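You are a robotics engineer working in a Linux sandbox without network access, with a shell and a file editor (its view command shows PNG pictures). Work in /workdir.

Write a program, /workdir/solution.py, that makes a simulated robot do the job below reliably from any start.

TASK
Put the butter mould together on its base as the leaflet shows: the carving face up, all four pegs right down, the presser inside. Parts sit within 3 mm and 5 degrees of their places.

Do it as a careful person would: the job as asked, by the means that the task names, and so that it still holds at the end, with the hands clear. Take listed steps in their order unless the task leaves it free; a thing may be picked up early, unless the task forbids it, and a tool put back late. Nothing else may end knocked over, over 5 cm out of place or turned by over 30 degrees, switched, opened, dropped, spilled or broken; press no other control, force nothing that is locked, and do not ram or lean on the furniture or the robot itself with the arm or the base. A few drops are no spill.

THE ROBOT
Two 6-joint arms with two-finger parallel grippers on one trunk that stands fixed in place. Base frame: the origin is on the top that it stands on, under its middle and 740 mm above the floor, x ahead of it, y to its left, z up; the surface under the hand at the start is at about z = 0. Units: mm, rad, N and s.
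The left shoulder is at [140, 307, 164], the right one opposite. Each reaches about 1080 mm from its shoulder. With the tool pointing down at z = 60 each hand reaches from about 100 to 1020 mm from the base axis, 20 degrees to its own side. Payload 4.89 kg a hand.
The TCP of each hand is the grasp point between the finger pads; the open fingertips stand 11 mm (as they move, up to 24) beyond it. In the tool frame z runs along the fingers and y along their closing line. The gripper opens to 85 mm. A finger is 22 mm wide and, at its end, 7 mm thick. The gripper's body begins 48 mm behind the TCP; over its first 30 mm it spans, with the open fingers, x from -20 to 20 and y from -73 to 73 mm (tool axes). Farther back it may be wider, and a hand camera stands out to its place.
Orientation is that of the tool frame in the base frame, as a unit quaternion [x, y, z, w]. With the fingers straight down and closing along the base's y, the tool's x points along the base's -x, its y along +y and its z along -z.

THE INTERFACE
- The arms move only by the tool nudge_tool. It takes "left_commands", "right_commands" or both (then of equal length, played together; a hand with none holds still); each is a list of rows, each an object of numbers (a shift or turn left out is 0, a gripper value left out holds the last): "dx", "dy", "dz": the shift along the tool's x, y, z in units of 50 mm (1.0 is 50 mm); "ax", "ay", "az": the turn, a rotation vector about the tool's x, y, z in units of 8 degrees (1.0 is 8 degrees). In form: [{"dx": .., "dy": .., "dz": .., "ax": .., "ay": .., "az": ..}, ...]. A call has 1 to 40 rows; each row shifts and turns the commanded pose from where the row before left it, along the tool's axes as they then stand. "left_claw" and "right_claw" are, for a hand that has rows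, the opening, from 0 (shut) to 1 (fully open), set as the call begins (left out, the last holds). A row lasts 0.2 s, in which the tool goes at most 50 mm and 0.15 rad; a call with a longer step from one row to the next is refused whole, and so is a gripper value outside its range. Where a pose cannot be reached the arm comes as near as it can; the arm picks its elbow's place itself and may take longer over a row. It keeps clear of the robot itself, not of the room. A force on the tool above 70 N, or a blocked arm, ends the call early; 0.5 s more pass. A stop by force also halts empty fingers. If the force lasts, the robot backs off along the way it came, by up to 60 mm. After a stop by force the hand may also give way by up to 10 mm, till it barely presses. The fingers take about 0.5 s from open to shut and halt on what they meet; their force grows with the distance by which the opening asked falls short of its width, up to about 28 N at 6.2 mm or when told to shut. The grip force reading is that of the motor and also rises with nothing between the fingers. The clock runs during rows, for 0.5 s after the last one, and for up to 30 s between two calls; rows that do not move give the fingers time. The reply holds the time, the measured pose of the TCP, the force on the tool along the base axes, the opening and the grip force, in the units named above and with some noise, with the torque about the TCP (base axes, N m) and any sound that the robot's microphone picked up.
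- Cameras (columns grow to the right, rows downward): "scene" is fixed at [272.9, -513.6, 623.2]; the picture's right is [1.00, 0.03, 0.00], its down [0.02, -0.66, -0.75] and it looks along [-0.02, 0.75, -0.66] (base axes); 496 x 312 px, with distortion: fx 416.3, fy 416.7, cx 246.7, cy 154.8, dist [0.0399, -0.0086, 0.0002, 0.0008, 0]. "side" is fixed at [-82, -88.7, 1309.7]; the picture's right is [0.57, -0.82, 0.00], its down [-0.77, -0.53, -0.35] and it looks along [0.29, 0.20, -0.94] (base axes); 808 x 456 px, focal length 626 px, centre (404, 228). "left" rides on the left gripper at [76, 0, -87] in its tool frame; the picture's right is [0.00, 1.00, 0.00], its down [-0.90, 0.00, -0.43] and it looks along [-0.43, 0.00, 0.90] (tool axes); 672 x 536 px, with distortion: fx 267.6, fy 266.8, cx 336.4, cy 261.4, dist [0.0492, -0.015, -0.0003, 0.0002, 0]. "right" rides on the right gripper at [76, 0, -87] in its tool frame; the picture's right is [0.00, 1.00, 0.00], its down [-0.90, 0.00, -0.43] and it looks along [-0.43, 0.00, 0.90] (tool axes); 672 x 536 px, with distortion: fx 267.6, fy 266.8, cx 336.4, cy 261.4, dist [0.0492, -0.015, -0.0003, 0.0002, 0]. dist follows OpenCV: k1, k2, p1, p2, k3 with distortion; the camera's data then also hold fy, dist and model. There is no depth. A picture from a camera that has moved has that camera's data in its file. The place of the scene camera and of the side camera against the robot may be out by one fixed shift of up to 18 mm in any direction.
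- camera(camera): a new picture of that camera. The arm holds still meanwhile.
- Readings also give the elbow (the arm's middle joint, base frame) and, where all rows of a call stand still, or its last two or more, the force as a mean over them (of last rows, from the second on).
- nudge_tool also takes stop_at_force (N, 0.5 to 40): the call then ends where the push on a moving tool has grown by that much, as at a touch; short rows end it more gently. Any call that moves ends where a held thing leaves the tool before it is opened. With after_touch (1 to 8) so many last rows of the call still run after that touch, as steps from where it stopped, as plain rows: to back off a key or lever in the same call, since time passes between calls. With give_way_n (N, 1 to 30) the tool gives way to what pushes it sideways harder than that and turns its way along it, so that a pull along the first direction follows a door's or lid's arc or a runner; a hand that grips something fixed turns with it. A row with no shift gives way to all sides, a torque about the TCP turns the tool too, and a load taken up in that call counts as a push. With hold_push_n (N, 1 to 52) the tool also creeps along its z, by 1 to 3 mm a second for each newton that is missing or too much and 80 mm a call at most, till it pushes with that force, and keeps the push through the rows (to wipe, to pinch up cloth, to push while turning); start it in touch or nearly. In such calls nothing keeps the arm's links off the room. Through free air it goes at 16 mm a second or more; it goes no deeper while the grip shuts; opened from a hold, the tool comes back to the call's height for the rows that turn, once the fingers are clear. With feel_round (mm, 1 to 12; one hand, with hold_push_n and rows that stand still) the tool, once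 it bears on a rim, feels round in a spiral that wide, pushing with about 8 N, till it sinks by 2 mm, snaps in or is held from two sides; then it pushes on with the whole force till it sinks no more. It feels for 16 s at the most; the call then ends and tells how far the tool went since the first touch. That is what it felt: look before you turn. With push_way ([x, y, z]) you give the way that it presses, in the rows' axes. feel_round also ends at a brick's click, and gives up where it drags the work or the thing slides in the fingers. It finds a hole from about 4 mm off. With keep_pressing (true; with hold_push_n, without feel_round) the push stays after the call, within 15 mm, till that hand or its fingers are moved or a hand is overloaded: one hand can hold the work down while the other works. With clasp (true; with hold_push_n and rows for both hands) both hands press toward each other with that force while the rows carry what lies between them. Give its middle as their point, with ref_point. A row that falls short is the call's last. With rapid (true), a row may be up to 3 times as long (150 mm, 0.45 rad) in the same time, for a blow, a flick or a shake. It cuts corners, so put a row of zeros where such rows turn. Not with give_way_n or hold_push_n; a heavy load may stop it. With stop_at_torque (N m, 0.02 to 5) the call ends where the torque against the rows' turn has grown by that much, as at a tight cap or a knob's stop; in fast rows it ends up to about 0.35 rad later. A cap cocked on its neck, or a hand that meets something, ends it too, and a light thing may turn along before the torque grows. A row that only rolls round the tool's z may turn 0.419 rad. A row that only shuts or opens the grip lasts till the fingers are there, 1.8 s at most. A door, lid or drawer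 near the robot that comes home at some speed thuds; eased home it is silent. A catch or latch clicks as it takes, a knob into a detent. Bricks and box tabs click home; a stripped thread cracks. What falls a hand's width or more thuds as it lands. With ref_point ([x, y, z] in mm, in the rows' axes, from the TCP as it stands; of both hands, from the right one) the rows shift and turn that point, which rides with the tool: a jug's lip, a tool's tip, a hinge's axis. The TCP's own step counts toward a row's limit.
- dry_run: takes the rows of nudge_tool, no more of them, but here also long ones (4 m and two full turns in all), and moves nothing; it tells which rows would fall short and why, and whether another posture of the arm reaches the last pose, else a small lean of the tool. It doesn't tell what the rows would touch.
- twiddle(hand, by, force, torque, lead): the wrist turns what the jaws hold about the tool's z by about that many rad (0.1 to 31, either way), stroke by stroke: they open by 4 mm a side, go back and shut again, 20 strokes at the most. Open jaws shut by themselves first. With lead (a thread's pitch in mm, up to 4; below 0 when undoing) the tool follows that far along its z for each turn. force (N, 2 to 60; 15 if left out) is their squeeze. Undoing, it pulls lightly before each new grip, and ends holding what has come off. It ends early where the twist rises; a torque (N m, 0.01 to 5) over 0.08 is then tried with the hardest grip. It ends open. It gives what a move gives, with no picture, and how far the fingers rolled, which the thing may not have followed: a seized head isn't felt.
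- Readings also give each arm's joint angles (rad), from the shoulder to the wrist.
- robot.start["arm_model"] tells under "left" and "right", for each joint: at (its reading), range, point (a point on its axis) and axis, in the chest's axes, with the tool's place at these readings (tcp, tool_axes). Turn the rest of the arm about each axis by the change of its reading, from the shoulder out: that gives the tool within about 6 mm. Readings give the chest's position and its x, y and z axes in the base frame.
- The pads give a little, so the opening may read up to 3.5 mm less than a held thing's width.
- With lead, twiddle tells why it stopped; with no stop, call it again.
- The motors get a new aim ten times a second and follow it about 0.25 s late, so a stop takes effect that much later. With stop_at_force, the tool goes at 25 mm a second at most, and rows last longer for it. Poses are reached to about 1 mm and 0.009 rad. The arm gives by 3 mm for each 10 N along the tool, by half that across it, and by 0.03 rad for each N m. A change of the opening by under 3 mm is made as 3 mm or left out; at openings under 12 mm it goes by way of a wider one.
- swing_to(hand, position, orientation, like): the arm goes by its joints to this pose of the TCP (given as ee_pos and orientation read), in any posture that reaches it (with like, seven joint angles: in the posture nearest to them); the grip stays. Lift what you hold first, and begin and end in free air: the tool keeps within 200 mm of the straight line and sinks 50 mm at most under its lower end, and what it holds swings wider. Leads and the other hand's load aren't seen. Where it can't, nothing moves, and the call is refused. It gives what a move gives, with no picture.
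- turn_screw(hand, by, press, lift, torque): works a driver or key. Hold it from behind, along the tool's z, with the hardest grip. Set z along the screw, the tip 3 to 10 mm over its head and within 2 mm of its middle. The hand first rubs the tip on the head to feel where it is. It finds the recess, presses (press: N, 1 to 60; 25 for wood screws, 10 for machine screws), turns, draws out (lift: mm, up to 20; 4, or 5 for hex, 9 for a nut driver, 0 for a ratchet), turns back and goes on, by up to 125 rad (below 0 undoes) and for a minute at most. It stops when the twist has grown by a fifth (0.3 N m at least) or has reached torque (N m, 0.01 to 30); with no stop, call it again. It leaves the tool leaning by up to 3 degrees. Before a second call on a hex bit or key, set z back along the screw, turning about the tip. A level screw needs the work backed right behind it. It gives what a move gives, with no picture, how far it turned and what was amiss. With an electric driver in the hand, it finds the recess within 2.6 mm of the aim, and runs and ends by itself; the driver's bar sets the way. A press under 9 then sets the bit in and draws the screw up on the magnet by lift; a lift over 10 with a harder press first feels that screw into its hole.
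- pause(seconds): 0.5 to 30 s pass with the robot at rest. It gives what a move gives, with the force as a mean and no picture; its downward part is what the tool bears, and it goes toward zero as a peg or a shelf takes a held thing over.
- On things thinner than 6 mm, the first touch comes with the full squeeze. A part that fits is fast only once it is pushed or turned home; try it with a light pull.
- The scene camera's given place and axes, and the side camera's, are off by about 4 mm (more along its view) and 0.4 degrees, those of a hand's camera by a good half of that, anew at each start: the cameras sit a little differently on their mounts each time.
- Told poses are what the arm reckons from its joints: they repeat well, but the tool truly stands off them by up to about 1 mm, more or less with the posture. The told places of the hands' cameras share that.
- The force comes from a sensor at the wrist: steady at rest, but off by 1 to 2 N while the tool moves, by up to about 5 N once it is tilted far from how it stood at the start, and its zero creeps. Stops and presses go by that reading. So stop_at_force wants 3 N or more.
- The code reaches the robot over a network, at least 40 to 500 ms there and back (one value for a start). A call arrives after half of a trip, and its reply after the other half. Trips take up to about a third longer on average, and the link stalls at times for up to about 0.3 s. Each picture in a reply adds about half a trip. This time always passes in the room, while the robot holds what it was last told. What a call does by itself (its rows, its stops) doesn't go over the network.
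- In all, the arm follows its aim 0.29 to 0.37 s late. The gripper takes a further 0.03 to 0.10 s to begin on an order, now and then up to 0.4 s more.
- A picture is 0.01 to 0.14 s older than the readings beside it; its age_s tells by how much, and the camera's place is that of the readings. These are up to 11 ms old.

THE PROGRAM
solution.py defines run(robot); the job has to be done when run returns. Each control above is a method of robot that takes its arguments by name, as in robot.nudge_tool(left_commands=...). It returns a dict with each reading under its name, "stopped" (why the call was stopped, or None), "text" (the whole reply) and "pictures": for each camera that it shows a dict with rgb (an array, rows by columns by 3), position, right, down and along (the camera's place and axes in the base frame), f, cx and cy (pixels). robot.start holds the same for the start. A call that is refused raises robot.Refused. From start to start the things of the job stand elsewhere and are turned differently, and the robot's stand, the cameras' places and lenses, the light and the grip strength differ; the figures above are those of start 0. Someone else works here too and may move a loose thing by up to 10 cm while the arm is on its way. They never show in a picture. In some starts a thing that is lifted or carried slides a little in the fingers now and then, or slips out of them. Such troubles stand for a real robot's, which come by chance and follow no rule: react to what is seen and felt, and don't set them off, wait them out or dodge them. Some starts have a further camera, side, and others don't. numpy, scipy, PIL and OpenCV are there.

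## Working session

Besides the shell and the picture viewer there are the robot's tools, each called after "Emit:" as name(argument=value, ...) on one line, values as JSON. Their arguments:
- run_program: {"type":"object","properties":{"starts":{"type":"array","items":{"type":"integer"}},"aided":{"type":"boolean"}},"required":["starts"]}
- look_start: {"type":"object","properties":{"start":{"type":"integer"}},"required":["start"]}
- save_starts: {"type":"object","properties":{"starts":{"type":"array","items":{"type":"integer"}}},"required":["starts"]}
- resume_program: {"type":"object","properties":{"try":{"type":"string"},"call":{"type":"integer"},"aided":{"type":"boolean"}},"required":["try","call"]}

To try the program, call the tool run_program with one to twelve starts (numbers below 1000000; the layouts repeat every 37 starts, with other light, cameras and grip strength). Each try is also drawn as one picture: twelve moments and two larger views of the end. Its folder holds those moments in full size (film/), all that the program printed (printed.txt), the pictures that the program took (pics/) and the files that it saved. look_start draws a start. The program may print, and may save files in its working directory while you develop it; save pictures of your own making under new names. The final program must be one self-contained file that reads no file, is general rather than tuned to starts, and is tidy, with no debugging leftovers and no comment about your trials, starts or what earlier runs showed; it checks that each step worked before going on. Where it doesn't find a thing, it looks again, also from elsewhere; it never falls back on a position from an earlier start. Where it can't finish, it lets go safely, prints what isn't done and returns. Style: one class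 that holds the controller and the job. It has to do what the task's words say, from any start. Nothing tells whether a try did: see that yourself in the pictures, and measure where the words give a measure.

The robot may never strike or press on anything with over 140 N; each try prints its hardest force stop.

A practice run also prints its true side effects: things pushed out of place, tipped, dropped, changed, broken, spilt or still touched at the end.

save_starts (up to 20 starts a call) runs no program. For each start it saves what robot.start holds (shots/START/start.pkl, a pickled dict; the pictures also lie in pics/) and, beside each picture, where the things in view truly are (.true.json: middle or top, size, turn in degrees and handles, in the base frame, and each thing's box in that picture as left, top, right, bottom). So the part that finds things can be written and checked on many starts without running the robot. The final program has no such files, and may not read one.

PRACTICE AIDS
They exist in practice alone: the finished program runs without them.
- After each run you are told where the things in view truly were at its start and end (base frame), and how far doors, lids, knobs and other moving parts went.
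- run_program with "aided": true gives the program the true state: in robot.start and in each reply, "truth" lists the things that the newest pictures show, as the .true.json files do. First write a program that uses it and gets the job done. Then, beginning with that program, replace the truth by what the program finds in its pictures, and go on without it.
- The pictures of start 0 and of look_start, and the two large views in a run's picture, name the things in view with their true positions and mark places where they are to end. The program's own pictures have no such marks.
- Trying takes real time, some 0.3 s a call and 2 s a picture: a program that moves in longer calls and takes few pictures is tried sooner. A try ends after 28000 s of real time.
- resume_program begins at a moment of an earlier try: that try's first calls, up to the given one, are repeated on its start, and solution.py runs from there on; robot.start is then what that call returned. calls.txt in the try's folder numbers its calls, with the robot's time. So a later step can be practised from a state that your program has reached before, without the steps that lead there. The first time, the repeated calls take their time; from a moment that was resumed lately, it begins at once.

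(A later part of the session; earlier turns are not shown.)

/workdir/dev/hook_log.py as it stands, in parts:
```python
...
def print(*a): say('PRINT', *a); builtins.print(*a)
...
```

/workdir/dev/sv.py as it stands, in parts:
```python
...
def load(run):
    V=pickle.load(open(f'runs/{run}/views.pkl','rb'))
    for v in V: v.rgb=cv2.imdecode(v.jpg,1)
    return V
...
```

```bash
cd /workdir && cat src/f_motion.py src/e_zgrasps.py
```

```text
# ---------------------------------------------------------------------------------------------
# The controller and the job

THINGS = ["base", "peg block", "presser", "plate"] + 2 * ["side board"] + 2 * ["end board"] + 4 * ["peg"]
ORDER = ["plate", "end board", "side board", "peg", "presser"]
TABLE, BACK_WALL, UNSEEN = box(2000, 2000, (-50, 0)), box((690, 900), 2000, 2000), box((440, 900), 2000, (0, 275))
# Views of the whole table for the right hand: x, y, z, yaw and pitch in degrees
TOUR = [(340, -380, 350, 90, 0), (330, -100, 350, 90, 10), (480, -150, 350, 170, -15),
        (230, -120, 350, 20, 0), (330, -330, 350, 0, 10), (200, -60, 380, 150, 5)]
# A part goes in with one corner first, which is then slid against the rim before the rest follows.
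# Its waypoints: x and y toward that corner, height above the seat, pitch and roll in degrees.
ENTRIES = {
    "plate": [(-1.5, -1.5, 11, 1.9, 3.5), (-1.5, -1.5, 5.6, 1.9, 3.5), (1, 1, 5.6, 1.9, 3.5), (0.6, 0.6, 1.5, 0, 0)],
    "end board": [(-1.8, -1.8, 14, 0, 0), (-1.8, -1.8, 8, 3, 0), (-1.8, 0.7, 8, 3, 0), (-1.8, 0.7, 4.5, 3, 0),
                  (1.4, 0.7, 4.5, 3, 0), (1, 0.7, 1.5, 0, 0)],
    "side board": [(-1.5, -1.8, 35, 3, 0), (-1.5, -1.8, 27.5, 3, 0), (1.2, -1.8, 27.5, 3, 0), (0.6, -1.8, 22, 0, 0),
                   (0, -1.8, 8, 0, 0), (0, 0.3, 8, 0, 0), (0, 0.3, 1.5, 0, 0)],
    "peg": [(0, 0, 68, 0, 0), (0, 0, 43, 0, 0), (0, 0, 15, 0, 0)],
    "presser": [(-1.5, -1.5, 54, 2.8, 5), (-1.5, -1.5, 46.4, 2.8, 5), (1, 1, 46.4, 2.8, 5),
                (0.6, 0.6, 42, 0, 0), (0, 0, 37, 0, 0)],
}
HOME = (0, 0, -3.5, 0, 0)
# The heights above their seats under which the mould holds these parts upright
GUIDED = {"peg": 60, "presser": 30}
# Spreads, about the tool's axes, of a part that was just gripped and of one that stayed put in the fingers
GRIPPED, HELD = np.array([0.7, 0.4, 0.3, 0.01, 0.01, 0.005]), np.array([0.2, 0.2, 0.3, 0.005, 0.006, 0.005])
# A held part slides by its weight, and it turns between the pads where it meets something.
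SLIDES = [(flat_pose(0, 0, drop), HELD * [1, 1, 10, 1, 0.7, 1], FINE) for drop in np.arange(-5, 13, 2.5)]
TURNS = [(make_pose(turn=(0, sign * angle, 0)), HELD * [1.5, 1, 1.5, 1, 8, 1], FINE)
         for angle in (0.03, 0.08, 0.14, 0.2) for sign in SIGNS]
# How far a part may have slipped in the fingers, the spreads for fitting it then, and in which ways it can slip
SLIP, LOOSE = np.array([4, 0, 12, 0.1, 0.8, 0.2]), np.array([2, 0, 3, 0.05, 0.06, 0.06])
FREEDOMS = {"presser": (1, 1, 1, 1, 1, 1), "peg": (0, 0, 1, 0, 1, 0)}
SEEN, SURE = 0.6, 0.78
# The agreement under which a held part may have slipped
DOUBTS = {"plate": SURE, "end board": SEEN, "side board": SURE, "peg": 0.5, "presser": SEEN}
TRIES, MOST_STEPS, MOST_TROUBLES = 9, 120, 24


class MouldBuilder:
    def __init__(self, robot):
        self.robot = robot
        self.state = robot.start
        self.aim = {hand: self.tool(hand) for hand in HANDS}
        self.mount = {hand: CAMERA_MOUNT.copy() for hand in HANDS}
        self.calibrated = False
        self.load = {hand: None for hand in HANDS}
        # A thing's pose is None while it is missing; its seat is its pose on the base once it is in place.
        self.things = [Record(kind=kind, pose=None, seat=None) for kind in THINGS]
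        self.base, self.block = self.things[:2]
        self.leaflet = None
        # The map's cells without wooden things that have no part in the job
        self.uncluttered = 1
        links = arm_body("left", self.joints("left"))[1][0]
        self.wall = max(NEAREST_WALL, (links[:, :, 1].max(1) + LINK_RADII).max() + 20)
        # Where to look first if the present step fails, and the hand and tool pose that this step aims at
        self.focus = self.goal = None
        self.failures = {hand: [] for hand in HANDS}
        # The space under a hand that has lost its load, which is kept clear till it has been looked at
        self.drop_zone = []
        self.reviews = 0
        self.caution = 0

    # Readings

    def tool(self, hand):
        turn = Rotation.from_quat(self.state[hand + "_orientation"]).as_rotvec()
        return make_pose(self.state[hand + "_ee_pos"], turn)

    def joints(self, hand):
        return np.delete(self.state[hand + "_joint angles"], 2)

    def opening(self, hand):
        return float(np.clip(self.state[hand + "_width"], 0, FULL_OPENING))

    def balls(self, hand):
        """The hand as it is now, with what it holds, in the tool frame."""
        load = self.load[hand]
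        own = hand_balls(self.opening(hand))
        return own if load is None else np.vstack([own, part_balls(load.kind, load.grip)])

    def standing(self, *left_out):
        """The things whose places are known and that no hand holds."""
        return [thing for thing in self.things
                if thing.pose is not None and not any(thing is other for other in (*left_out, *self.load.values()))]

    def obstacles(self, *left_out):
        room = [TABLE, BACK_WALL, BRACKET, box(2000, (self.wall, 2000), 2000), *self.drop_zone]
        return room + solid_of(self.standing(*left_out)) + (solid_of([self.leaflet]) if self.leaflet else [UNSEEN])

    def room(self, *left_out):
        """What a plan has to respect."""
        return Record(boxes=self.obstacles(*left_out), failures=self.failures,
                      leeway={hand: leeway(hand, self.joints(hand), self.obstacles()) for hand in HANDS})

    def look(self, hand):
        picture = self.robot.camera(camera=hand)["pictures"][hand]
        # The camera's axes tell how the tool is turned more finely than the readings do.
        axes = np.c_[picture["right"], picture["down"], picture["along"]] @ CAMERA_MOUNT[:3, :3].T
        tool = make_pose(self.state[hand + "_ee_pos"], Rotation.from_matrix(axes).as_rotvec())
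        return prepare(Record(
            hand=hand, tool=tool, camera=tool @ self.mount[hand], rgb=np.asarray(picture["rgb"]),
            focal=np.array([picture["f"], picture.get("fy", picture["f"])]),
            centre=np.array([picture["cx"], picture["cy"]]) - 0.5, dist=picture.get("dist", np.zeros(5)),
            opening=self.opening(hand), joints={h: self.joints(h) for h in HANDS}))

    # Moving

    def lead(self, hand, poses, opening=None, **options):
        """Leads the tool through the poses, a row for each; tells whether it got to the last."""
        if opening is not None:
            options[hand + "_claw"] = float(np.clip(opening / FULL_OPENING, 0, 1))
        for first in range(0, len(poses), 40):
            start, batch = self.aim[hand], poses[first:first + 40]
            # After a fast move the arm may need a rest to catch up with its aim.
            for rows in rows_along(start, batch), rows_along(start, 4 * [start]):
                self.state = self.robot.nudge_tool(**{hand + "_commands": rows}, **options)
                reached, stopped = self.tool(hand), self.state["stopped"] or ""
                length, angle = gap_between(batch[-1], reached)
                arrived = not stopped and length < 8 and angle < 0.04
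                if arrived or stopped:
                    break
            self.aim[hand] = batch[-1] if arrived else reached
            if "on the row's line" in stopped:
                passed = [pose for a, b in zip([start, *batch], batch) for pose in straight(a, b, 0.2)]
                self.aim[hand] = min(passed, key=lambda pose: norm((pose - reached)[:3, 3]))
            self.check_loads()
            if not arrived:
                return False
        return True

    def check_loads(self):
        for hand, part in self.load.items():
            if part is not None and self.opening(hand) < max(2.5, part.grasp.width - 6):
                self.focus = self.tool(hand)[:3, 3]
                self.drop_zone = [box(*(self.focus[:2, None] + (-40, 40)), KINDS[part.kind].height)]
                self.load[hand] = part.pose = self.goal = None
                raise RuntimeError(f"the {part.kind} slipped out of the {hand} hand")

    def glide(self, hand, poses):
        """Moves through free air, rests, and checks the reckoned aim against the readings."""
        if not self.lead(hand, poses + 2 * poses[-1:]):
            self.caution = min(self.caution + 10, 40)
            raise RuntimeError(f"the {hand} arm was stopped on its way")
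        strayed = gap_between(self.aim[hand], self.tool(hand))[0] > 2.5
        self.aim[hand] = blend(self.aim[hand], self.tool(hand), 1.0 if strayed else 0.15)

    def go(self, hand, *goals, step=20.0):
        self.glide(hand, [pose for a, b in zip([self.aim[hand], *goals], goals) for pose in straight(a, b, step)])

    def grope(self, hand, goal, step, force=5.0):
        """A slow, straight move that ends at a touch; tells whether the way was free.
        It makes up for what the arm has missed sideways so far."""
        self.aim[hand] = raised(self.tool(hand), self.aim[hand][2, 3] - self.tool(hand)[2, 3])
        return self.lead(hand, straight(self.aim[hand], goal, step), stop_at_force=force)

    def set_fingers(self, hand, opening):
        self.lead(hand, [self.aim[hand]] * 4, opening)

    def rise(self, hand):
        lacking = CRUISE_HEIGHT - bottom(placed(self.aim[hand], self.balls(hand)))
        if lacking > 2:
            self.go(hand, raised(self.aim[hand], lacking), step=15)

    def follow(self, hand, way):
        """Moves along joint waypoints in rows that are as long as is allowed."""
        poses = [self.aim[hand]]
        for a, b in zip(way, way[1:]):
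            joints = joint_line(a, b, 10.0)
            tools, kept = arm_body(hand, joints)[0], 0
            for i in range(1, len(tools)):
                length, angle = gap_between(poses[-1], tools[i])
                if length > 36 or angle > 0.1 or np.abs(joints[i] - joints[kept]).max() > 0.12 or i == len(tools) - 1:
                    poses += straight(poses[-1], tools[i], 49)
                    kept = i
            poses.append(poses[-1])
        self.glide(hand, poses[1:])

    def way_to(self, hand, goal, other_joints):
        """A way for the arm that stays at cruising height and clear of everything."""
        balls, boxes = self.balls(hand), self.obstacles()

        def spare(joints):
            gap, lowest = room_gap(hand, joints, balls, boxes)
            body = body_gap(hand, joints, other_joints, balls) - self.caution
            return np.min([body, gap - TRAVEL_GAP, lowest - CRUISE_HEIGHT + 5], axis=0)

        return find_way(self.joints(hand), goal, spare)

    def park(self, hand):
        ways = (self.way_to(hand, joints, self.joints(OTHER[hand])) for joints in self.room().leeway[hand].parks)
        way = next(filter(None, ways), None)
        if way:
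            self.follow(hand, way)

    def travel(self, hand, path):
        """Brings the tool to the last pose of a path; tells whether there was a way.
        The other arm, if it is empty, first makes room for the whole path."""
        other, balls, room = OTHER[hand], self.balls(hand), self.room()
        needed = np.array([solve_arm(hand, pose) for pose in path])
        if np.isnan(needed).any() or room_gap(hand, needed[-1], balls, room.boxes)[0] < 0:
            return False
        rests = [self.joints(other), *([] if self.load[other] else room.leeway[other].parks)]
        gaps = np.array([body_gap(hand, needed, rest, balls).min() for rest in rests])
        for index in np.argsort(-np.minimum(gaps, 10 + self.caution), kind="stable")[:np.sum(gaps > -2)]:
            aside = self.way_to(other, rests[index], self.joints(hand)) if index else []
            way = None if aside is None else self.way_to(hand, needed[-1], rests[index])
            if way:
                if aside:
                    self.follow(other, aside)
                self.follow(hand, way)
                return True
        return False

    def go_to(self, hand, path):
        if not self.travel(hand, path):
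            raise RuntimeError(f"the {hand} arm finds no way")


# ---------------------------------------------------------------------------------------------
# Choosing grasps

CRUISE_HEIGHT = 120.0
FINGER_ROOM, HANDOVER_ROOM = 10.0, 16.0
STAND_OFF, HANDOVER_STAND_OFF = 36.0, 140.0
STEEPEST = np.radians(55)
HAND_GAP = 8.0


@functools.cache
def grasps(kind):
    """The ways to hold a part, each with its tool pose in the part's frame, its width and a cost."""
    shape, found = KINDS[kind], []
    for rank, faces in enumerate(shape.pinches):
        balls = hand_balls(faces.width)
        for slide, closing, pitch, depth in itertools.product(
                faces.slides, faces.closing, np.radians(np.arange(-180, 180, 15)), faces.depths):
            tool = backed(flat_pose(slide, 0, faces.height) @ closing @ tool_down(0, 0, 0, 0, pitch),
                          tip_reach(faces.width) - depth)
            if (box_distance(carry(tool, balls[:, :3]), shape.boxes) - balls[:, 3]).min() > -0.5:
                cost = 12 * rank + abs(slide) / 5 + 2.5 * (6 - depth)
                # The hand's camera has to see both ends of a part to tell how it lies in the fingers.
                ends = carry(inv(tool), grid(np.ptp(shape.edges[:, 0]) / 2 * np.array(SIGNS), [0], [faces.height]))
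                cost += 5 * (ends[:, 0].min() < -65) + 8 * (ends[:, 0].min() < -75 or ends[:, 0].max() > 100)
                found.append(Record(tool=tool, width=faces.width, cost=cost))
    return found


def has_turned(part):
    """Whether a held part has turned so far in the fingers that what was planned for it no longer holds."""
    return gap_between(inv(part.grip), part.grasp.tool)[1] > 0.25


def reach_path(tool):
    """The empty hand's poses from a grasp back along the fingers, then up to cruising height."""
    clear = backed(tool, STAND_OFF)
    rise = max(0, CRUISE_HEIGHT - bottom(placed(clear, hand_balls(40))))
    return [tool, backed(tool, STAND_OFF / 2), clear, raised(clear, rise / 2), raised(clear, rise)]


def lift_path(kind, pose, grasp):
    """The loaded hand's poses up to cruising height, round the bracket if the part is under that."""
    balls = np.vstack([part_balls(kind, pose), placed(pose @ grasp.tool, hand_balls(grasp.width))])
    shadow = carry(pose, KINDS[kind].edges[:, :3]) * [1, 1, 0] + BRACKET[0][2, 3] * UP
    shifts = sorted(grid((0, 15, 30, 45), (0, 15, -15, 30, -30, 45, -45), [0]), key=norm)
    shift = next((shift for shift in shifts if box_distance(shadow + shift, [BRACKET]).min() > 6), shifts[0])
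    tool, heights = pose @ grasp.tool, np.linspace(20, max(20, CRUISE_HEIGHT - bottom(balls)), 5)
    return [tool, raised(tool, 20)] + [flat_pose(*shift[:2], height) @ tool for height in heights]


def leeway(hand, joints, boxes):
    """How far an arm can turn from here before its low shoulder sweeps a tall thing, and the
    postures within that range in which it can wait out of the way."""
    postures = joints + grid(np.linspace(-6, 6, 401), *5 * [[0]])
    gaps = box_distance(arm_body(hand, postures * [1, 0, 1, 1, 1, 1])[1][:, UPPER_LINK, 0], boxes)
    blocked = postures[gaps < min(LINK_RADII[UPPER_LINK] + TRAVEL_GAP, gaps[200] - 0.1), 0]
    low, high = blocked[blocked < joints[0]].max(initial=-6), blocked[blocked > joints[0]].min(initial=6)
    roomy = room_gap(hand, PARKS, hand_balls(FULL_OPENING), boxes)[0] > TRAVEL_GAP
    return Record(joints=joints, low=low, high=high, parks=PARKS[roomy & (low < PARKS[:, 0]) & (PARKS[:, 0] < high)])


def tightness(hand, tools, grasp, kind, room):
    """A cost for how tight these tool poses are with the other arm parked, and for how near the first is
    to one at which the hand has failed; infinite if they can't be had."""
    joints = np.array([solve_arm(hand, tool) for tool in tools])
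    if not room.leeway[hand].low < joints[:, 0].min() <= joints[:, 0].max() < room.leeway[hand].high:
        return np.inf
    balls = np.vstack([hand_balls(grasp.width + FINGER_ROOM), hand_balls(grasp.width)[:3]])
    gap = room_gap(hand, joints, balls, room.boxes)[0].min()
    if gap < 0.5:
        return np.inf
    balls = np.vstack([balls, part_balls(kind, inv(grasp.tool))])
    body = -np.inf
    for park in room.leeway[OTHER[hand]].parks:
        body = max(body, body_gap(hand, joints, park, balls).min())
        if body > 20:
            break
    failures = [gap_between(tools[0], tool) for tool in room.failures[hand]]
    risk = sum(12 * max(0, 1 - length / 150) * (1 - angle / 5) for length, angle in failures)
    return np.inf if body < 0 else max(0, 5 - gap) * 2 + max(0, 20 - body) / 2 + risk


def awkwardness(hand, kind, pose, grasp, room):
    """The cost of taking or leaving a part at this pose with this grasp."""
    balls = placed(pose @ grasp.tool, hand_balls(grasp.width + FINGER_ROOM))
    if (box_distance(balls[:, :3], room.boxes) - balls[:, 3]).min() < 0.5:
        return np.inf
    return tightness(hand, reach_path(pose @ grasp.tool) + lift_path(kind, pose, grasp)[1:], grasp, kind, room)


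def effort(start, goal):
    return np.abs(goal - start) @ JOINT_LEVER / 1500


def best_leave(hand, kind, grasp, start, targets, room, limit=np.inf):
    """The cheapest pose, of those that look like one of the targets, at which to leave a held part."""
    poses = [target @ turn for target in targets for turn in alike(kind) if tilt(target @ grasp.tool) < STEEPEST]
    costs = [20 * tilt(pose @ grasp.tool) + effort(start, solve_arm(hand, pose @ grasp.tool)) for pose in poses]
    best = None
    for index in np.argsort(costs)[:16]:
        if costs[index] + 1 < limit:
            cost = costs[index] + awkwardness(hand, kind, poses[index], grasp, room)
            if cost < limit:
                best, limit = Record(cost=cost, pose=poses[index]), cost
    return best


def best_take(kind, pose, room, sequel):
    """The cheapest hand and grasp for taking a part at this pose, or None.

    sequel(hand, grasp, joints at the grasp, highest cost) plans what is to be done with it then."""
    options = [(grasp.cost + 20 * tilt(pose @ grasp.tool), grasp) for grasp in grasps(kind)
               if tilt(pose @ grasp.tool) < STEEPEST]
    best, limit = None, np.inf
    for (cost, grasp), hand in itertools.product(sorted(options, key=lambda option: option[0]), HANDS):
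        if cost + 5 > limit:
            break
        start = solve_arm(hand, pose @ grasp.tool)
        cost += effort(room.leeway[hand].joints, start) + awkwardness(hand, kind, pose, grasp, room)
        rest = sequel(hand, grasp, start, limit - cost) if cost < limit else None
        if rest:
            best, limit = Record(hand=hand, grasp=grasp), cost + rest.cost
    return best


def meeting(giver, kind, held, grasp, spots, room):
    """A pose of a part at which both hands, leaning toward each other, can hold it; or None."""
    taker = OTHER[giver]
    up, across = -(held.tool + grasp.tool)[:3, 2], (grasp.tool - held.tool)[:3, 2] * MIRROR[taker][1]
    turn = Rotation.align_vectors([UP, (0, 1, 0)], [up, across])[0].as_rotvec()
    for spot, yaw in itertools.product(spots, np.radians((0, 30, -30, 60, -60, 90, -90))):
        pose = flat_pose(*spot, CRUISE_HEIGHT + 15, yaw) @ resting(kind, turn)
        near, far = ([solve_arm(hand, backed(pose @ hold.tool, distance))
                      for hand, hold in ((giver, held), (taker, grasp))] for distance in (0, HANDOVER_STAND_OFF))
        if np.isnan([near, far]).any():
            continue
        arms = [arm_body(hand, joints)[1][:, :HAND_LINKS[1]] for hand, joints in zip((giver, taker), near)]
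        radii = LINK_RADII[:HAND_LINKS[1]]
        if capsule_gap(arms[0], radii, arms[1][0], radii) > 40 and all(
                body_gap(hand, far[i], near[1 - i], hand_balls(hold.width)) > 0
                and tightness(hand, [pose @ hold.tool], hold, kind, room) < 8
                for i, (hand, hold) in enumerate(((giver, held), (taker, grasp)))):
            return pose
    return None


def best_handover(giver, kind, held, spots, room, limit=np.inf):
    """The most upright grasp with which the other hand can take a held part over, and where; or None."""
    own = placed(held.tool, hand_balls(held.width + HANDOVER_ROOM))
    steepest = max(tilt(held.tool) - 0.5, 0.8)
    options = [(grasp.cost + 40 * tilt(grasp.tool), grasp) for grasp in grasps(kind)
               if tilt(grasp.tool) < steepest and -0.3 < held.tool[:3, 2] @ grasp.tool[:3, 2] < 0.55]
    for cost, grasp in sorted((option for option in options if option[0] < limit), key=lambda option: option[0]):
        other = placed(grasp.tool, hand_balls(grasp.width + HANDOVER_ROOM))
        if (norm(own[:, None, :3] - other[:, :3], axis=2) - own[:, 3:] - other[:, 3]).min() > HAND_GAP:
            pose = meeting(giver, kind, held, grasp, spots, room)
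            if pose is not None:
                return Record(cost=cost, grasp=grasp, pose=pose)
    return None
```

```bash
cd /workdir && cat dev/hook_log.py dev/sv.py dev/moves.py dev/taps.sh; ls runs/043_start140 runs/043_start145
```

```text
import pickle, traceback, time, builtins
np.set_printoptions(suppress=True, linewidth=200, precision=2)
LOG = open('log.txt', 'w')
def say(*a): builtins.print(*a, file=LOG, flush=True)
def print(*a): say('PRINT', *a); builtins.print(*a)
def six(T): return np.r_[T[:3, 3], np.degrees(turn_of(T))]
class Spy:
    def __init__(s, r): s.r = r; s.start = r.start; s.Refused = r.Refused; s.n = 0; s.truth = r.start.get('truth')
    def __getattr__(s, name):
        f = getattr(s.r, name)
        def g(**k):
            o = f(**k); s.n += 1
            if o.get('truth'): s.truth = o['truth']
            if name not in ('camera', 'dry_run'):
                h = 'left' if 'left_commands' in k or k.get('hand') == 'left' else 'right'
                opts = {a[:7]: (round(b, 2) if isinstance(b, float) else b) for a, b in k.items() if 'commands' not in a}
                say(f"  #{s.n} t{o['t']:.1f} {h[0]} rows{len(k.get(h + '_commands', []))} {opts or ''} pos", np.array(o[h + '_ee_pos']), 'F', np.array(o[h + '_ft_force']), 'w %.1f g %.0f' % (o[h + '_width'], o[h + '_grasp_force']), (o['stopped'] or '')[8:70])
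                t = o['text']
                extra = [l for l in t.split('\n') if not l.startswith(('t:', 'left_', 'right_', 'chest', 'truth', 'left joints', 'right joints', 'stopped in', 'stops so far'))]
                if any(x.strip() for x in extra): say('      TEXT', ' | '.join(extra)[:300])
            return o
        return g
VIEWS = []; QUIET = []
_fit = fit_thing
def lite(t): return Record(kind=t.kind, pose=t.pose, agreement=getattr(t, 'agreement', 0))
def fit_thing(views, kind, pose, others, **o):
    f = _fit(views, kind, pose, others, **o)
    if len(views) < 2 and not QUIET and o.get('reaches') is not COARSE and not ('pivot' in o and o['reaches'] is FINE):
        say(f'    fit v{views[-1].n} {kind} a{f.agreement:.2f} n{f.count} at', f.pose[:3, 3], 'step', six(inv(pose) @ f.pose))
        VIEWS[views[-1].n].fits.append((Record(kind=kind, pose=pose), f, [lite(t) for t in others], {k: v for k, v in o.items() if k != 'mounts'}))
    return f
_better = better_fit
def better_fit(fit, rivals):
    b = _better(fit, rivals)
    if b is not fit: say(f'    RIVAL {b.kind} a{fit.agreement:.2f}->{b.agreement:.2f} n{b.count}', six(inv(fit.pose) @ b.pose))
    return b
class Dev(MouldBuilder):
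    def look(s, hand):
        v = super().look(hand); v.n = len(VIEWS)
        w = Record(**{k: x for k, x in vars(v).items() if k not in ('image', 'free', 'wood', 'rgb')})
        w.jpg = cv2.imencode('.png', v.rgb)[1]; w.fits = []; w.truth = s.robot.truth; w.call = s.robot.n
        w.load = s.load[hand] and Record(kind=s.load[hand].kind, grip=s.load[hand].grip)
        VIEWS.append(w); say(f'  #{s.robot.n} look v{v.n}'); return v
    def sight(s, hand, seat, *a):
        t, h = super().sight(hand, seat, *a); say('    SIGHT', s.load[hand].kind, 'h %.1f' % h, six(inv(t) @ s.load[hand].pose)); return t, h
    def refit(s, views, thing, **o):
        f = super().refit(views, thing, **o)
        if len(views) > 1: say(f'    refit {thing.kind} a{f.agreement:.2f} n{f.count} at', middle(f), 'step', six(inv(thing.pose) @ f.pose))
        return f
    def search(s, views, wood, kind, place):
        f = super().search(views, wood, kind, place); say(f'    SEARCH {kind} a{f.agreement:.2f} m{f.merit:.2f} at', middle(f), 'up', f.pose[:3, 2]); return f
    def take_stock(s, views, place=None):
        say('STOCK views', [v.n for v in views]); t0 = time.time()
        STOCKS.append(Record(views=[v.n for v in views], things=[Record(kind=t.kind, pose=t.pose, seat=t.seat) for t in s.things], leaflet=s.leaflet, held=[i for i, t in enumerate(s.things) if any(t is u for u in s.load.values())], mount=dict(s.mount), calibrated=s.calibrated, focus=place))
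        r = super().take_stock(views, place); say('   took %.0f s' % (time.time() - t0), 'missing', [t.kind for t in s.things if t.pose is None], 'undone', s.undone(), 'wall', s.wall); return r
    def trace_slip(s, view, fit):
        b = super().trace_slip(view, fit); say(f'    TRACE {fit.kind} a{fit.agreement:.2f}->{b.agreement:.2f} n{b.count}', six(inv(fit.pose) @ b.pose)); return b
    def register(s, views): QUIET.append(1); super().register(views); QUIET.pop()
    last_focus = None
    def look_round(s, place): s.last_focus = place; say('ROUND', place); return super().look_round(place)
    def note_seat(s, part):
        super().note_seat(part)
        for pl in s.free_seats(part.kind, part):
            m = misfit(part.kind, pl, part.pose)
            if m[0] < 20: say('    SEAT', part.kind, np.array(m) * [1, 1, 57.3], part.seat is not None)
STOCKS = []
def wrap(name):
    f = getattr(MouldBuilder, name)
    def g(s, *a, **k):
        say(name.upper(), *[x if isinstance(x, str) else x.kind if hasattr(x, 'kind') else f'w{x.width} c{x.cost} tilt{np.degrees(tilt(x.tool)):.0f}' for x in a if isinstance(x, (str, Record))])
        return f(s, *a, **k)
    setattr(Dev, name, g)
for n in ('take', 'put', 'survey', 'fetch', 'park', 'travel', 'set_down', 'hand_over', 'lay_down', 'review', 'relays'): wrap(n)
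def dump():
    pickle.dump(VIEWS, open('views.pkl', 'wb')); pickle.dump(STOCKS, open('stocks.pkl', 'wb'))
MOST_TROUBLES = 6
def run(robot):
    m = Dev(Spy(robot))
    try: m.build(); m.finish()
    except Exception:
        say(traceback.format_exc()); print(traceback.format_exc()[-120:])
    dump()
"""sv.py run v1 v2 ... [-z x0,y0,x1,y1,scale] [-n]: logged views with the fits drawn in"""
import sys; sys.path[:0]=['.','dev']
from core import *
import pickle
def load(run):
    V=pickle.load(open(f'runs/{run}/views.pkl','rb'))
    for v in V: v.rgb=cv2.imdecode(v.jpg,1)
    return V
def draw(v,crop=(0,0,672,440),k=1,marks=True,fits=None):
    prepare(v); x0,y0,x1,y1=crop
    im=cv2.resize(v.rgb[y0:y1,x0:x1,::-1],None,fx=k,fy=k,interpolation=cv2.INTER_CUBIC).copy()
    im=np.clip(im*1.25,0,255).astype(np.uint8)
    if marks:
        for (t0,f,others,o),c in zip(fits or v.fits,[(0,255,0),(255,255,0),(0,255,255),(255,0,255)]*5):
            px=visible_edges(v,f.kind,f.pose,solid_of(others))[1]
            for p in ((px-[x0,y0]+.5)*k-.5): cv2.circle(im,(int(p[0]*8),int(p[1]*8)),4*int(k>1.5)+3,c,-1,cv2.LINE_AA,3)
    cv2.putText(im,f'v{v.n}',(4,16),0,.55,(255,255,255),1)
    return im
def sheet(ims,out='a.jpg',W=1400):
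    n=max(1,W//ims[0].shape[1]); n=min(n,len(ims)); ims=ims+[ims[0]*0]*(-len(ims)%n)
    cv2.imwrite(out,np.vstack([np.hstack(ims[i:i+n]) for i in range(0,len(ims),n)]),[1,88])
if __name__=='__main__':
    a=sys.argv[1:]; crop=(0,0,672,440); k=1; marks='-n' not in a
    if not marks: a.remove('-n')
    if '-z' in a:
        i=a.index('-z'); z=[float(x) for x in a[i+1].split(',')]; crop=tuple(map(int,z[:4])); k=z[4]; del a[i:i+2]
    V=load(a[0]); sheet([draw(V[int(i)],crop,k,marks) for i in a[1:]])
"""moves.py RUN name: how the truth of a thing changed over the logged views"""
import sys; sys.path[:0]=['.','dev']
from core import *
import pickle
V=pickle.load(open(f'runs/{sys.argv[1]}/views.pkl','rb'))
for name in sys.argv[2].split(','):
    last=None
    for v in V:
        cur=sorted((np.round(t['centre']).astype(int).tolist(),t.get('yaw'),t.get('tilt')) for t in v.truth if t['name']==name)
        if cur and (last is None or len(cur)!=len(last) or max(norm(np.subtract(a[0],b[0])) for a,b in zip(cur,last))>2.5): print(name,'v',v.n,'#',v.call,cur); last=cur
#!/bin/bash
for d in runs/$1*; do echo -n "${d#runs/}:"; grep -E "^TAKE|SIGHT|^PRINT|^SURVEY|^ROUND|^SET_DOWN|^HAND_OVER|^LAY|^PUT" $d/log.txt | awk '{if($1=="TAKE"){printf " | %s",substr($3,1,3)} else if($1=="PUT")n=0; else if($1=="SIGHT"){n++; if(n>2){for(i=1;i<NF;i++)if($i=="h")printf " %s",$(i+1)}} else if($1=="PRINT"){$1="";printf " [%s]",$0} else printf " %s",$1}'; echo; done
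runs/043_start140:
calls.txt
film
film.png
log.txt
pics
printed.txt
solution.py
stocks.pkl
views.pkl

runs/043_start145:
calls.txt
film
film.png
log.txt
pics
printed.txt
solution.py
stocks.pkl
views.pkl
```

```bash
cd /workdir && grep -n "look v2[6-9]\|look v3[0-2]" runs/043_start140/log.txt; awk '/look v26/,/look v32/' runs/043_start140/log.txt | cut -c1-210
```

```text
185:  #86 look v26
190:  #88 look v27
195:  #92 look v28
201:  #95 look v29
210:  #97 look v30
225:  #105 look v31
240:  #108 look v32
  #86 look v26
    fit v26 peg block a0.94 n76 at [442.73 -55.49  -0.31] step [ 0.06 -0.09  0.04  0.02 -0.    0.03]
    fit v26 presser a0.92 n242 at [ 199.33 -225.88   -1.25] step [-0.96 -0.63 -1.02 -0.05  0.05 -0.24]
    fit v26 end board a0.83 n126 at [ 261.76 -104.18    0.21] step [-0.07  0.21  0.08 -0.01 -0.02  0.09]
  #87 t210.2 r rows5  pos [ 261.8 -104.1   92.2] F [-0.2  0.3  0.9] w 26.0 g 0 
  #88 look v27
    fit v27 end board a0.79 n129 at [ 261.68 -104.2    -0.1 ] step [ 0.07  0.04 -0.31  0.   -0.01 -0.02]
  #89 t211.6 r rows3  pos [ 261.8 -103.8   85.9] F [-0.7 -0.2  0.1] w 26.0 g 0 
  #90 t214.7 r rows12 {'stop_at': 5.0} pos [ 261.8 -104.1   55.4] F [-0.4  0.2  0.2] w 26.0 g 0 
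  #91 t216.3 r rows4 {'right_c': 0.0} pos [ 261.8 -104.    55.8] F [0.1 0.  0.8] w 16.0 g 28 
  #92 look v28
    fit v28 end board a0.71 n103 at [ 261.62 -104.18   -0.2 ] step [ 0.   -0.01 -0.1   0.06  0.28  0.  ]
  #93 t219.6 r rows12  pos [ 261.9 -104.   175.2] F [-0.4  0.  -1.1] w 16.0 g 28 
PUT right
TRAVEL right
  #94 t223.5 r rows16  pos [227.6 322.9 175.5] F [ 0.  -0.1 -0.2] w 16.0 g 28 
  #95 look v29
    fit v29 end board a0.81 n103 at [227.33 322.91 119.43] step [ 0.08  0.01 -0.07  0.02 -0.12 -0.06]
    fit v29 base a0.93 n292 at [227.2  259.5   -0.32] step [-0.35  0.09 -0.07  0.14 -0.05 -0.01]
    fit v29 base a0.93 n292 at [227.17 259.49  -0.32] step [-0.02  0.02  0.    0.09 -0.03 -0.  ]
    fit v29 plate a0.96 n137 at [226.56 259.89  16.88] step [ 0.6   0.81 -0.43 -0.02  0.    0.04]
    fit v29 side board a0.92 n131 at [361.53 358.79  -0.03] step [-0.25 -0.35 -0.25 -0.11 -0.   -0.1 ]
    fit v29 end board a0.82 n175 at [227.17 195.91  21.23] step [ 0.14  0.43 -0.33 -0.01  0.02  0.3 ]
    SIGHT end board h 97.8 [-0.6  -0.4  97.75  0.07  0.09 -0.27]
  #96 t225.9 r rows7  pos [227.7 322.9 103.2] F [-0.2  0.2  0.3] w 16.0 g 28 
  #97 look v30
    fit v30 end board a0.81 n101 at [227.35 322.89  47.09] step [ 0.09 -0.01 -0.03  0.05 -0.13 -0.02]
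    fit v30 base a0.87 n266 at [227.44 259.82  -0.58] step [ 0.31 -0.25 -0.26  0.05 -0.01 -0.13]
    fit v30 base a0.83 n247 at [227.5  259.8   -0.56] step [-0.01 -0.06  0.01  0.07 -0.02 -0.06]
    fit v30 plate a0.96 n133 at [226.85 260.15  17.13] step [0.55 0.77 0.08 0.04 0.02 0.23]
    fit v30 side board a0.89 n85 at [361.87 358.95  -0.24] step [ 0.06 -0.58 -0.46 -0.03 -0.01 -0.26]
    fit v30 end board a0.87 n175 at [227.24 196.02  21.06] step [ 0.19  0.63 -0.24 -0.03  0.02  0.35]
    SIGHT end board h 25.7 [-0.38 -0.08 25.66  0.15  0.02 -0.19]
  #98 t227.8 r rows5 {'stop_at': 5.0} pos [228.9 323.7  91. ] F [0.3 0.6 0.3] w 16.0 g 28 
  #99 t232.1 r rows18 {'stop_at': 5.0} pos [225.9 324.8  85.2] F [-0.7  0.1 -0.2] w 16.0 g 28 
  #100 t233.4 r rows3 {'stop_at': 5.0} pos [226.4 323.   84.7] F [0.2 0.5 0. ] w 16.0 g 28 
  #101 t234.9 r rows4 {'stop_at': 5.0} pos [226.4 321.3  81.6] F [-0.4  1.3  0.8] w 16.0 g 28 
  #102 t236.4 r rows4 {'stop_at': 5.0} pos [223.  321.9  81.7] F [1.5 0.2 0. ] w 16.0 g 27 
  #103 t241.0 r rows20 {'stop_at': 5.0} pos [225.9 321.8  78.3] F [0.6 0.5 0.4] w 16.0 g 28 
  #104 t242.7 r rows6 {'stop_at': 5.0} pos [226.7 322.5  77.9] F [-0.1  0.6  1. ] w 16.0 g 28 in row 5 (right hand): the force on the tool changed by as muc
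  #105 look v31
    fit v31 end board a0.88 n94 at [225.99 322.49  21.75] step [ 0.02  0.03 -0.04  0.03  0.06 -0.02]
    fit v31 base a0.87 n209 at [226.64 259.33  -0.44] step [-0.48  0.81  0.14  0.07  0.05  0.09]
    fit v31 base a0.86 n211 at [226.63 259.34  -0.46] step [ 0.01  0.01 -0.02  0.03  0.04  0.  ]
    fit v31 plate a0.72 n106 at [225.69 258.94  17.26] step [-0.19  1.16  0.08  0.01  0.02 -0.48]
    fit v31 side board a0.78 n69 at [361.63 358.83  -0.28] step [-0.17 -0.43 -0.5   0.02 -0.02 -0.35]
    fit v31 end board a0.19 n144 at [226.41 198.41  20.57] step [ 0.3  -2.23 -0.92 -0.    0.05 -1.54]
PRINT the end board isn't where it was
REVIEW
  #106 t245.5 r rows9  pos [226.5 322.1 176. ] F [-0.6  0.2 -0.6] w 16.0 g 28 
ROUND [226.75 196.2   48.99]
TRAVEL right
TRAVEL right
TRAVEL right
  #107 t249.5 r rows16  pos [ 79.6 175.4 208.9] F [-0.6  0.9  0.1] w 16.0 g 28 
  #108 look v32
```

```bash
cd /workdir && awk '/look v53/,/look v60/' runs/043_start140/log.txt | cut -c1-210
```

```text
  #188 look v53
    fit v53 base a0.94 n195 at [226.06 259.08  -0.64] step [-0.32 -0.03 -0.01  0.03  0.01  0.  ]
    fit v53 end board a0.82 n107 at [226.15 321.95  21.67] step [-0.4   0.16  0.38  0.18  0.07 -0.09]
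    SEAT end board [0.5  0.47 0.19] True
    fit v53 base a0.95 n194 at [226.05 259.1   -0.66] step [ 0.02  0.01 -0.02  0.01  0.02  0.01]
    fit v53 plate a0.95 n119 at [226.25 258.4   17.01] step [-0.36 -0.6  -0.49  0.04  0.02  0.3 ]
    fit v53 side board a0.71 n44 at [362.21 358.76  -0.78] step [ 0.12 -0.8  -0.06 -0.01  0.01 -0.02]
    fit v53 end board a0.86 n178 at [226.86 195.68  21.14] step [-0.96  0.52  0.26 -0.03  0.02  0.34]
  #189 t442.4 r rows4  pos [240.3 322.7 144.1] F [-0.2  0.6 -0.4] w 22.8 g 0 
FETCH side board
TAKE left side board w16 c2.0 tilt0
TRAVEL left
  #190 t450.6 r rows36  pos [ 228.4 -404.5  695.2] F [0.2 0.6 0.2] w 22.8 g 0 
  #191 t456.1 l rows24  pos [367.6 365.4 144.8] F [-0.3 -0.6  1.3] w 22.8 g 0 
  #192 t457.6 l rows4 {'left_cl': 0.31} pos [367.5 365.4 144.8] F [-0.3 -0.6  1.2] w 26.0 g 0 
  #193 look v54
    fit v54 base a0.83 n138 at [225.94 259.73  -0.75] step [ 0.65  0.12 -0.11  0.01 -0.    0.07]
    fit v54 plate a0.86 n38 at [225.56 258.54  17.51] step [-0.22  0.09  0.01  0.   -0.    0.25]
    fit v54 side board a0.88 n167 at [454.88 365.7   -1.32] step [ 0.37 -0.77 -0.21 -0.05 -0.02 -0.23]
    fit v54 end board a0.00 n0 at [225.9  196.19  20.88] step [ 0.  0.  0. -0. -0. -0.]
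    fit v54 end board a0.88 n127 at [225.72 322.1   21.42] step [ 0.44 -0.16 -0.25  0.01 -0.07  0.49]
    fit v54 side board a0.91 n153 at [361.51 358.76  -0.57] step [-0.22 -0.2   0.15 -0.   -0.03 -0.07]
  #194 t459.4 l rows5  pos [366.  366.9  91.5] F [ 0.  -0.4  0.4] w 26.0 g 0 
  #195 look v55
    fit v55 side board a0.94 n152 at [361.36 358.56  -0.29] step [-0.25  0.04  0.28  0.   -0.03 -0.04]
  #196 t460.8 l rows3  pos [366.1 366.9  85.4] F [-0.1 -0.3  0.9] w 26.0 g 0 
  #197 t463.9 l rows12 {'stop_at': 5.0} pos [366.7 367.   56. ] F [-0.8  0.2  1.5] w 26.0 g 0 
  #198 t465.6 l rows4 {'left_cl': 0.0} pos [366.7 367.   56. ] F [-1.8  0.   3.1] w 16.0 g 28 
  #199 look v56
    fit v56 side board a0.85 n125 at [361.93 358.38  -0.19] step [ 0.04 -0.19  0.12  0.08 -0.    0.38]
  #200 t468.8 l rows12  pos [366.6 366.7 175.7] F [-1.  -0.5 -0.2] w 16.0 g 28 
PUT left
TRAVEL left
  #201 t471.5 l rows10  pos [264.3 269.6 175.6] F [-0.7 -0.3  0. ] w 16.0 g 28 
  #202 look v57
    fit v57 side board a0.85 n125 at [264.98 260.06 119.2 ] step [ 0.18  0.03 -0.19 -0.01 -0.13  0.01]
    fit v57 base a0.94 n168 at [225.99 259.37  -0.67] step [ 0.28  0.07 -0.04 -0.02 -0.03 -0.01]
    fit v57 base a0.93 n167 at [225.98 259.37  -0.68] step [ 0.    0.   -0.01 -0.02 -0.02 -0.  ]
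    fit v57 plate a0.92 n79 at [225.79 259.33  17.44] step [ 0.3  -0.22 -0.02  0.   -0.    0.38]
    fit v57 end board a0.60 n65 at [226.36 196.73  20.65] step [-0.55 -0.26 -0.16  0.    0.01  0.84]
    fit v57 end board a0.66 n74 at [226.17 321.74  21.63] step [-0.09  0.48 -0.04 -0.    0.02 -0.81]
    SIGHT side board h 98.2 [ 0.46 -1.36 97.76 -0.33 -0.36  0.  ]
  #203 t473.7 l rows6  pos [263.4 269.4 124.1] F [-0.8  0.1 -0.4] w 16.0 g 28 
  #204 look v58
    fit v58 side board a0.85 n125 at [263.82 259.59  67.63] step [ 0.14 -0.   -0.15  0.01 -0.12  0.01]
    fit v58 base a0.90 n156 at [226.09 259.8   -0.21] step [ 0.43 -0.1   0.47 -0.03  0.01  0.05]
    fit v58 base a0.91 n156 at [226.14 259.82  -0.09] step [ 0.02 -0.05  0.12 -0.04  0.01  0.01]
    fit v58 plate a0.93 n92 at [225.6  259.38  17.75] step [-0.09  0.06 -0.18 -0.    0.01  0.36]
    fit v58 end board a0.48 n57 at [226.41 196.89  21.13] step [-0.45  0.01 -0.17 -0.01  0.    1.49]
    fit v58 end board a0.62 n32 at [226.17 322.26  22.12] step [-0.05  0.4   0.01  0.   -0.   -0.53]
    SIGHT side board h 45.8 [-0.46  0.04 45.7  -0.02 -0.08  0.01]
  #205 t476.2 l rows8 {'stop_at': 5.0} pos [266.  271.1 112.6] F [-0.3 -0.4  0.6] w 16.0 g 28 
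  #206 t478.5 l rows8 {'stop_at': 5.0} pos [265.1 271.6 106.3] F [ 0.  -0.5  2.4] w 16.0 g 28 
  #207 t479.8 l rows3 {'stop_at': 5.0} pos [265.3 274.2 106. ] F [ 0.  -0.6  3.2] w 16.0 g 28 
  #208 t484.7 l rows19 {'stop_at': 5.0} pos [266.2 271.6 103.5] F [ 0.  -1.1  3.1] w 16.0 g 28 in row 19 (left hand): the force on the tool changed by as muc
  #209 look v59
    fit v59 side board a0.86 n125 at [266.55 261.76  47.07] step [ 0.11  0.05  0.02 -0.03 -0.25 -0.04]
    fit v59 base a0.89 n155 at [226.14 259.72   0.  ] step [-0.08 -0.05  0.21 -0.03  0.03  0.01]
    fit v59 base a0.90 n155 at [226.17 259.73   0.07] step [ 0.01 -0.03  0.07 -0.03  0.02  0.01]
    fit v59 plate a0.81 n84 at [225.76 259.57  18.1 ] step [ 0.17 -0.06 -0.03 -0.   -0.01  0.48]
    fit v59 side board a0.90 n142 at [455.66 366.76  -1.35] step [ 1.54 -1.39 -0.24 -0.01 -0.02 -0.25]
    fit v59 end board a0.60 n48 at [225.97 196.58  21.29] step [ 0.04  0.25 -0.25 -0.    0.    1.02]
    fit v59 end board a0.07 n24 at [226.35 322.75  22.29] step [-0.21 -0.16 -0.    0.   -0.   -0.03]
    SIGHT side board h 25.1 [ 1.77 -2.61 24.92  0.02 -0.22  0.11]
  #210 t489.4 l rows18 {'stop_at': 5.0} pos [264.5 269.5 112.8] F [-0.8 -1.2 -0.8] w 16.0 g 28 
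  #211 t491.7 l rows8 {'stop_at': 5.0} pos [266.2 269.  104.9] F [-0.2 -0.1 -0.1] w 16.0 g 28 
  #212 t493.1 l rows4 {'stop_at': 5.0} pos [265.9 265.7 104.5] F [-0.5  0.2  0.3] w 16.0 g 28 
  #213 t496.3 l rows18 {'stop_at': 5.0} pos [265.7 267.6 103.5] F [-0.4 -0.6  2.2] w 16.0 g 28 in row 13 (left hand): the force on the tool changed by as muc
  #214 look v60
```

```bash
cd /workdir && sed -n 94,108p runs/043_start140/calls.txt | cut -c1-260; head -3 runs/043_start140/calls.txt | cut -c1-300; for d in runs/04[0-3]*; do python - "$d" <<'E' 2>/dev/null
import sys,pickle
sys.path[:0]=['.','dev']
from core import *
d=sys.argv[1]
V=pickle.load(open(d+'/views.pkl','rb'))
last=None
for v in V:
    cur=[np.round(t['centre']).astype(int).tolist() for t in v.truth if t['name']=='end board' and 36<t['centre'][2]<46]
    if cur and not last and not (v.load and v.load.kind=='end board' and False): print(d,'v',v.n,cur, v.load and v.load.kind)
    last=cur
E
done
```

```text
94 223.5 s nudge_tool
95 223.6 s camera
96 225.9 s nudge_tool
97 225.9 s camera
98 227.8 s nudge_tool
99 232.1 s nudge_tool
100 233.4 s nudge_tool
101 234.9 s nudge_tool
102 236.4 s nudge_tool
103 241.0 s nudge_tool
104 242.7 s nudge_tool
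105 242.7 s camera
106 245.5 s nudge_tool
107 249.5 s nudge_tool
108 249.5 s camera
1 1.3 s nudge_tool
2 3.0 s nudge_tool
3 4.5 s nudge_tool
runs/043_start140 v 31 [[227, 219, 40]] end board
runs/043_start140 v 59 [[228, 305, 43]] side board
runs/043_start145 v 73 [[314, 223, 40]] None
```

```bash
cd /workdir && cat > solution.py <<'E'
def run(robot):
    o = robot.camera(camera='right')
    for t in o['truth']:
        if t['name'] in ('end board', 'carved plate', 'mould base'): print(t)
E
```

```text
(no output)
```

Emit:
resume_program(try="043_start140", call=101, aided=true)

```text
start 140: the program ran to its end; ended at 235 s after 1 calls; force stops 0; side effects: bm end is still touched; picture: runs/044_start140/film.png
truly, at the start (base frame, mm): mould base middle [228.0, 259.0, 13.0], turned -89.0 degrees; carved plate middle [212.0, 470.0, 7.0], turned 114.0 degrees; end board middle [262.0, -104.0, 28.0], turned 160.0 degrees; side board middle [362.0, 359.0, 28.0], turned 60.0 degrees; end board middle [290.0, 51.0, 28.0], turned 135.0 degrees; side board middle [454.0, 366.0, 28.0], turned -99.0 degrees; corner peg middle [435.0, 19.0, 49.0], turned -84.0 degrees; corner peg middle [440.0, -31.0, 49.0], turned -84.0 degrees; corner peg middle [445.0, -81.0, 49.0], turned -84.0 degrees; corner peg middle [451.0, -130.0, 49.0], turned -84.0 degrees; butter presser middle [201.0, -225.0, 42.0], turned -172.0 degrees; buttermilk basin middle [650.0, -310.0, 43.0], turned -90.0 degrees; peg block middle [443.0, -56.0, 18.0], turned -84.0 degrees; leaflet middle [609.0, 66.0, 133.0], turned -91.0 degrees; butter paddle middle [530.0, 624.0, 7.0], turned 93.0 degrees
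truly, at the end (base frame, mm): mould base middle [227.0, 260.0, 13.0], turned -89.0 degrees; carved plate middle [227.0, 259.0, 25.0], turned 91.0 degrees; end board middle [228.0, 322.0, 53.0], turned -179.0 degrees; side board middle [362.0, 359.0, 28.0], turned 60.0 degrees; end board middle [227.0, 197.0, 50.0], turned -179.0 degrees; side board middle [454.0, 366.0, 28.0], turned -99.0 degrees; corner peg middle [435.0, 19.0, 49.0], turned -84.0 degrees; corner peg middle [440.0, -31.0, 49.0], turned -84.0 degrees; corner peg middle [445.0, -81.0, 49.0], turned -84.0 degrees; corner peg middle [451.0, -130.0, 49.0], turned -84.0 degrees; butter presser middle [201.0, -225.0, 42.0], turned -172.0 degrees; peg block middle [443.0, -56.0, 18.0], turned -84.0 degrees; butter paddle middle [530.0, 624.0, 7.0], turned 93.0 degrees
{'name': 'mould base', 'centre': [227.0, 260.0, 13.0], 'size': [200.0, 140.0, 26.0], 'yaw': -89.0, 'tilt': 0, 'foot_top_z': [0.0, 26.0]}
{'name': 'carved plate', 'centre': [227.0, 259.0, 25.0], 'size': [109.0, 59.0, 14.0], 'yaw': 91.0, 'tilt': 0, 'foot_top_z': [18.0, 32.0]}
{'name': 'end board', 'centre': [228.0, 322.0, 53.0], 'size': [92.0, 16.0, 55.0], 'yaw': -179.0, 'tilt': 3, 'foot_top_z': [23.0, 83.0]}
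{'name': 'end board', 'centre': [227.0, 197.0, 50.0], 'size': [92.0, 16.0, 55.0], 'yaw': -179.0, 'tilt': 0, 'foot_top_z': [22.0, 77.0]}
```

Emit:
resume_program(try="043_start140", call=103, aided=true)

```text
start 140: the program ran to its end; ended at 241 s after 1 calls; force stops 0; side effects: bm end is still touched; picture: runs/045_start140/film.png
truly, at the start (base frame, mm): mould base middle [228.0, 259.0, 13.0], turned -89.0 degrees; carved plate middle [212.0, 470.0, 7.0], turned 114.0 degrees; end board middle [262.0, -104.0, 28.0], turned 160.0 degrees; side board middle [362.0, 359.0, 28.0], turned 60.0 degrees; end board middle [290.0, 51.0, 28.0], turned 135.0 degrees; side board middle [454.0, 366.0, 28.0], turned -99.0 degrees; corner peg middle [435.0, 19.0, 49.0], turned -84.0 degrees; corner peg middle [440.0, -31.0, 49.0], turned -84.0 degrees; corner peg middle [445.0, -81.0, 49.0], turned -84.0 degrees; corner peg middle [451.0, -130.0, 49.0], turned -84.0 degrees; butter presser middle [201.0, -225.0, 42.0], turned -172.0 degrees; buttermilk basin middle [650.0, -310.0, 43.0], turned -90.0 degrees; peg block middle [443.0, -56.0, 18.0], turned -84.0 degrees; leaflet middle [609.0, 66.0, 133.0], turned -91.0 degrees; butter paddle middle [530.0, 624.0, 7.0], turned 93.0 degrees
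truly, at the end (base frame, mm): mould base middle [227.0, 260.0, 13.0], turned -89.0 degrees; carved plate middle [226.0, 259.0, 25.0], turned 91.0 degrees; end board middle [226.0, 322.0, 50.0], turned -180.0 degrees; side board middle [362.0, 359.0, 28.0], turned 60.0 degrees; end board middle [227.0, 219.0, 40.0], turned -178.0 degrees; side board middle [454.0, 366.0, 28.0], turned -99.0 degrees; corner peg middle [435.0, 19.0, 49.0], turned -84.0 degrees; corner peg middle [440.0, -31.0, 49.0], turned -84.0 degrees; corner peg middle [445.0, -81.0, 49.0], turned -84.0 degrees; corner peg middle [451.0, -130.0, 49.0], turned -84.0 degrees; butter presser middle [201.0, -225.0, 42.0], turned -172.0 degrees; peg block middle [443.0, -56.0, 18.0], turned -84.0 degrees; butter paddle middle [530.0, 624.0, 7.0], turned 93.0 degrees
{'name': 'mould base', 'centre': [227.0, 260.0, 13.0], 'size': [200.0, 140.0, 26.0], 'yaw': -89.0, 'tilt': 0, 'foot_top_z': [0.0, 26.0]}
{'name': 'carved plate', 'centre': [226.0, 259.0, 25.0], 'size': [109.0, 59.0, 14.0], 'yaw': 91.0, 'tilt': 0, 'foot_top_z': [18.0, 32.0]}
{'name': 'end board', 'centre': [226.0, 322.0, 50.0], 'size': [92.0, 16.0, 55.0], 'yaw': -180.0, 'tilt': 0, 'foot_top_z': [23.0, 78.0]}
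{'name': 'end board', 'centre': [227.0, 219.0, 40.0], 'size': [92.0, 16.0, 55.0], 'yaw': -178.0, 'tilt': 90, 'foot_top_z': [32.0, 48.0]}
```

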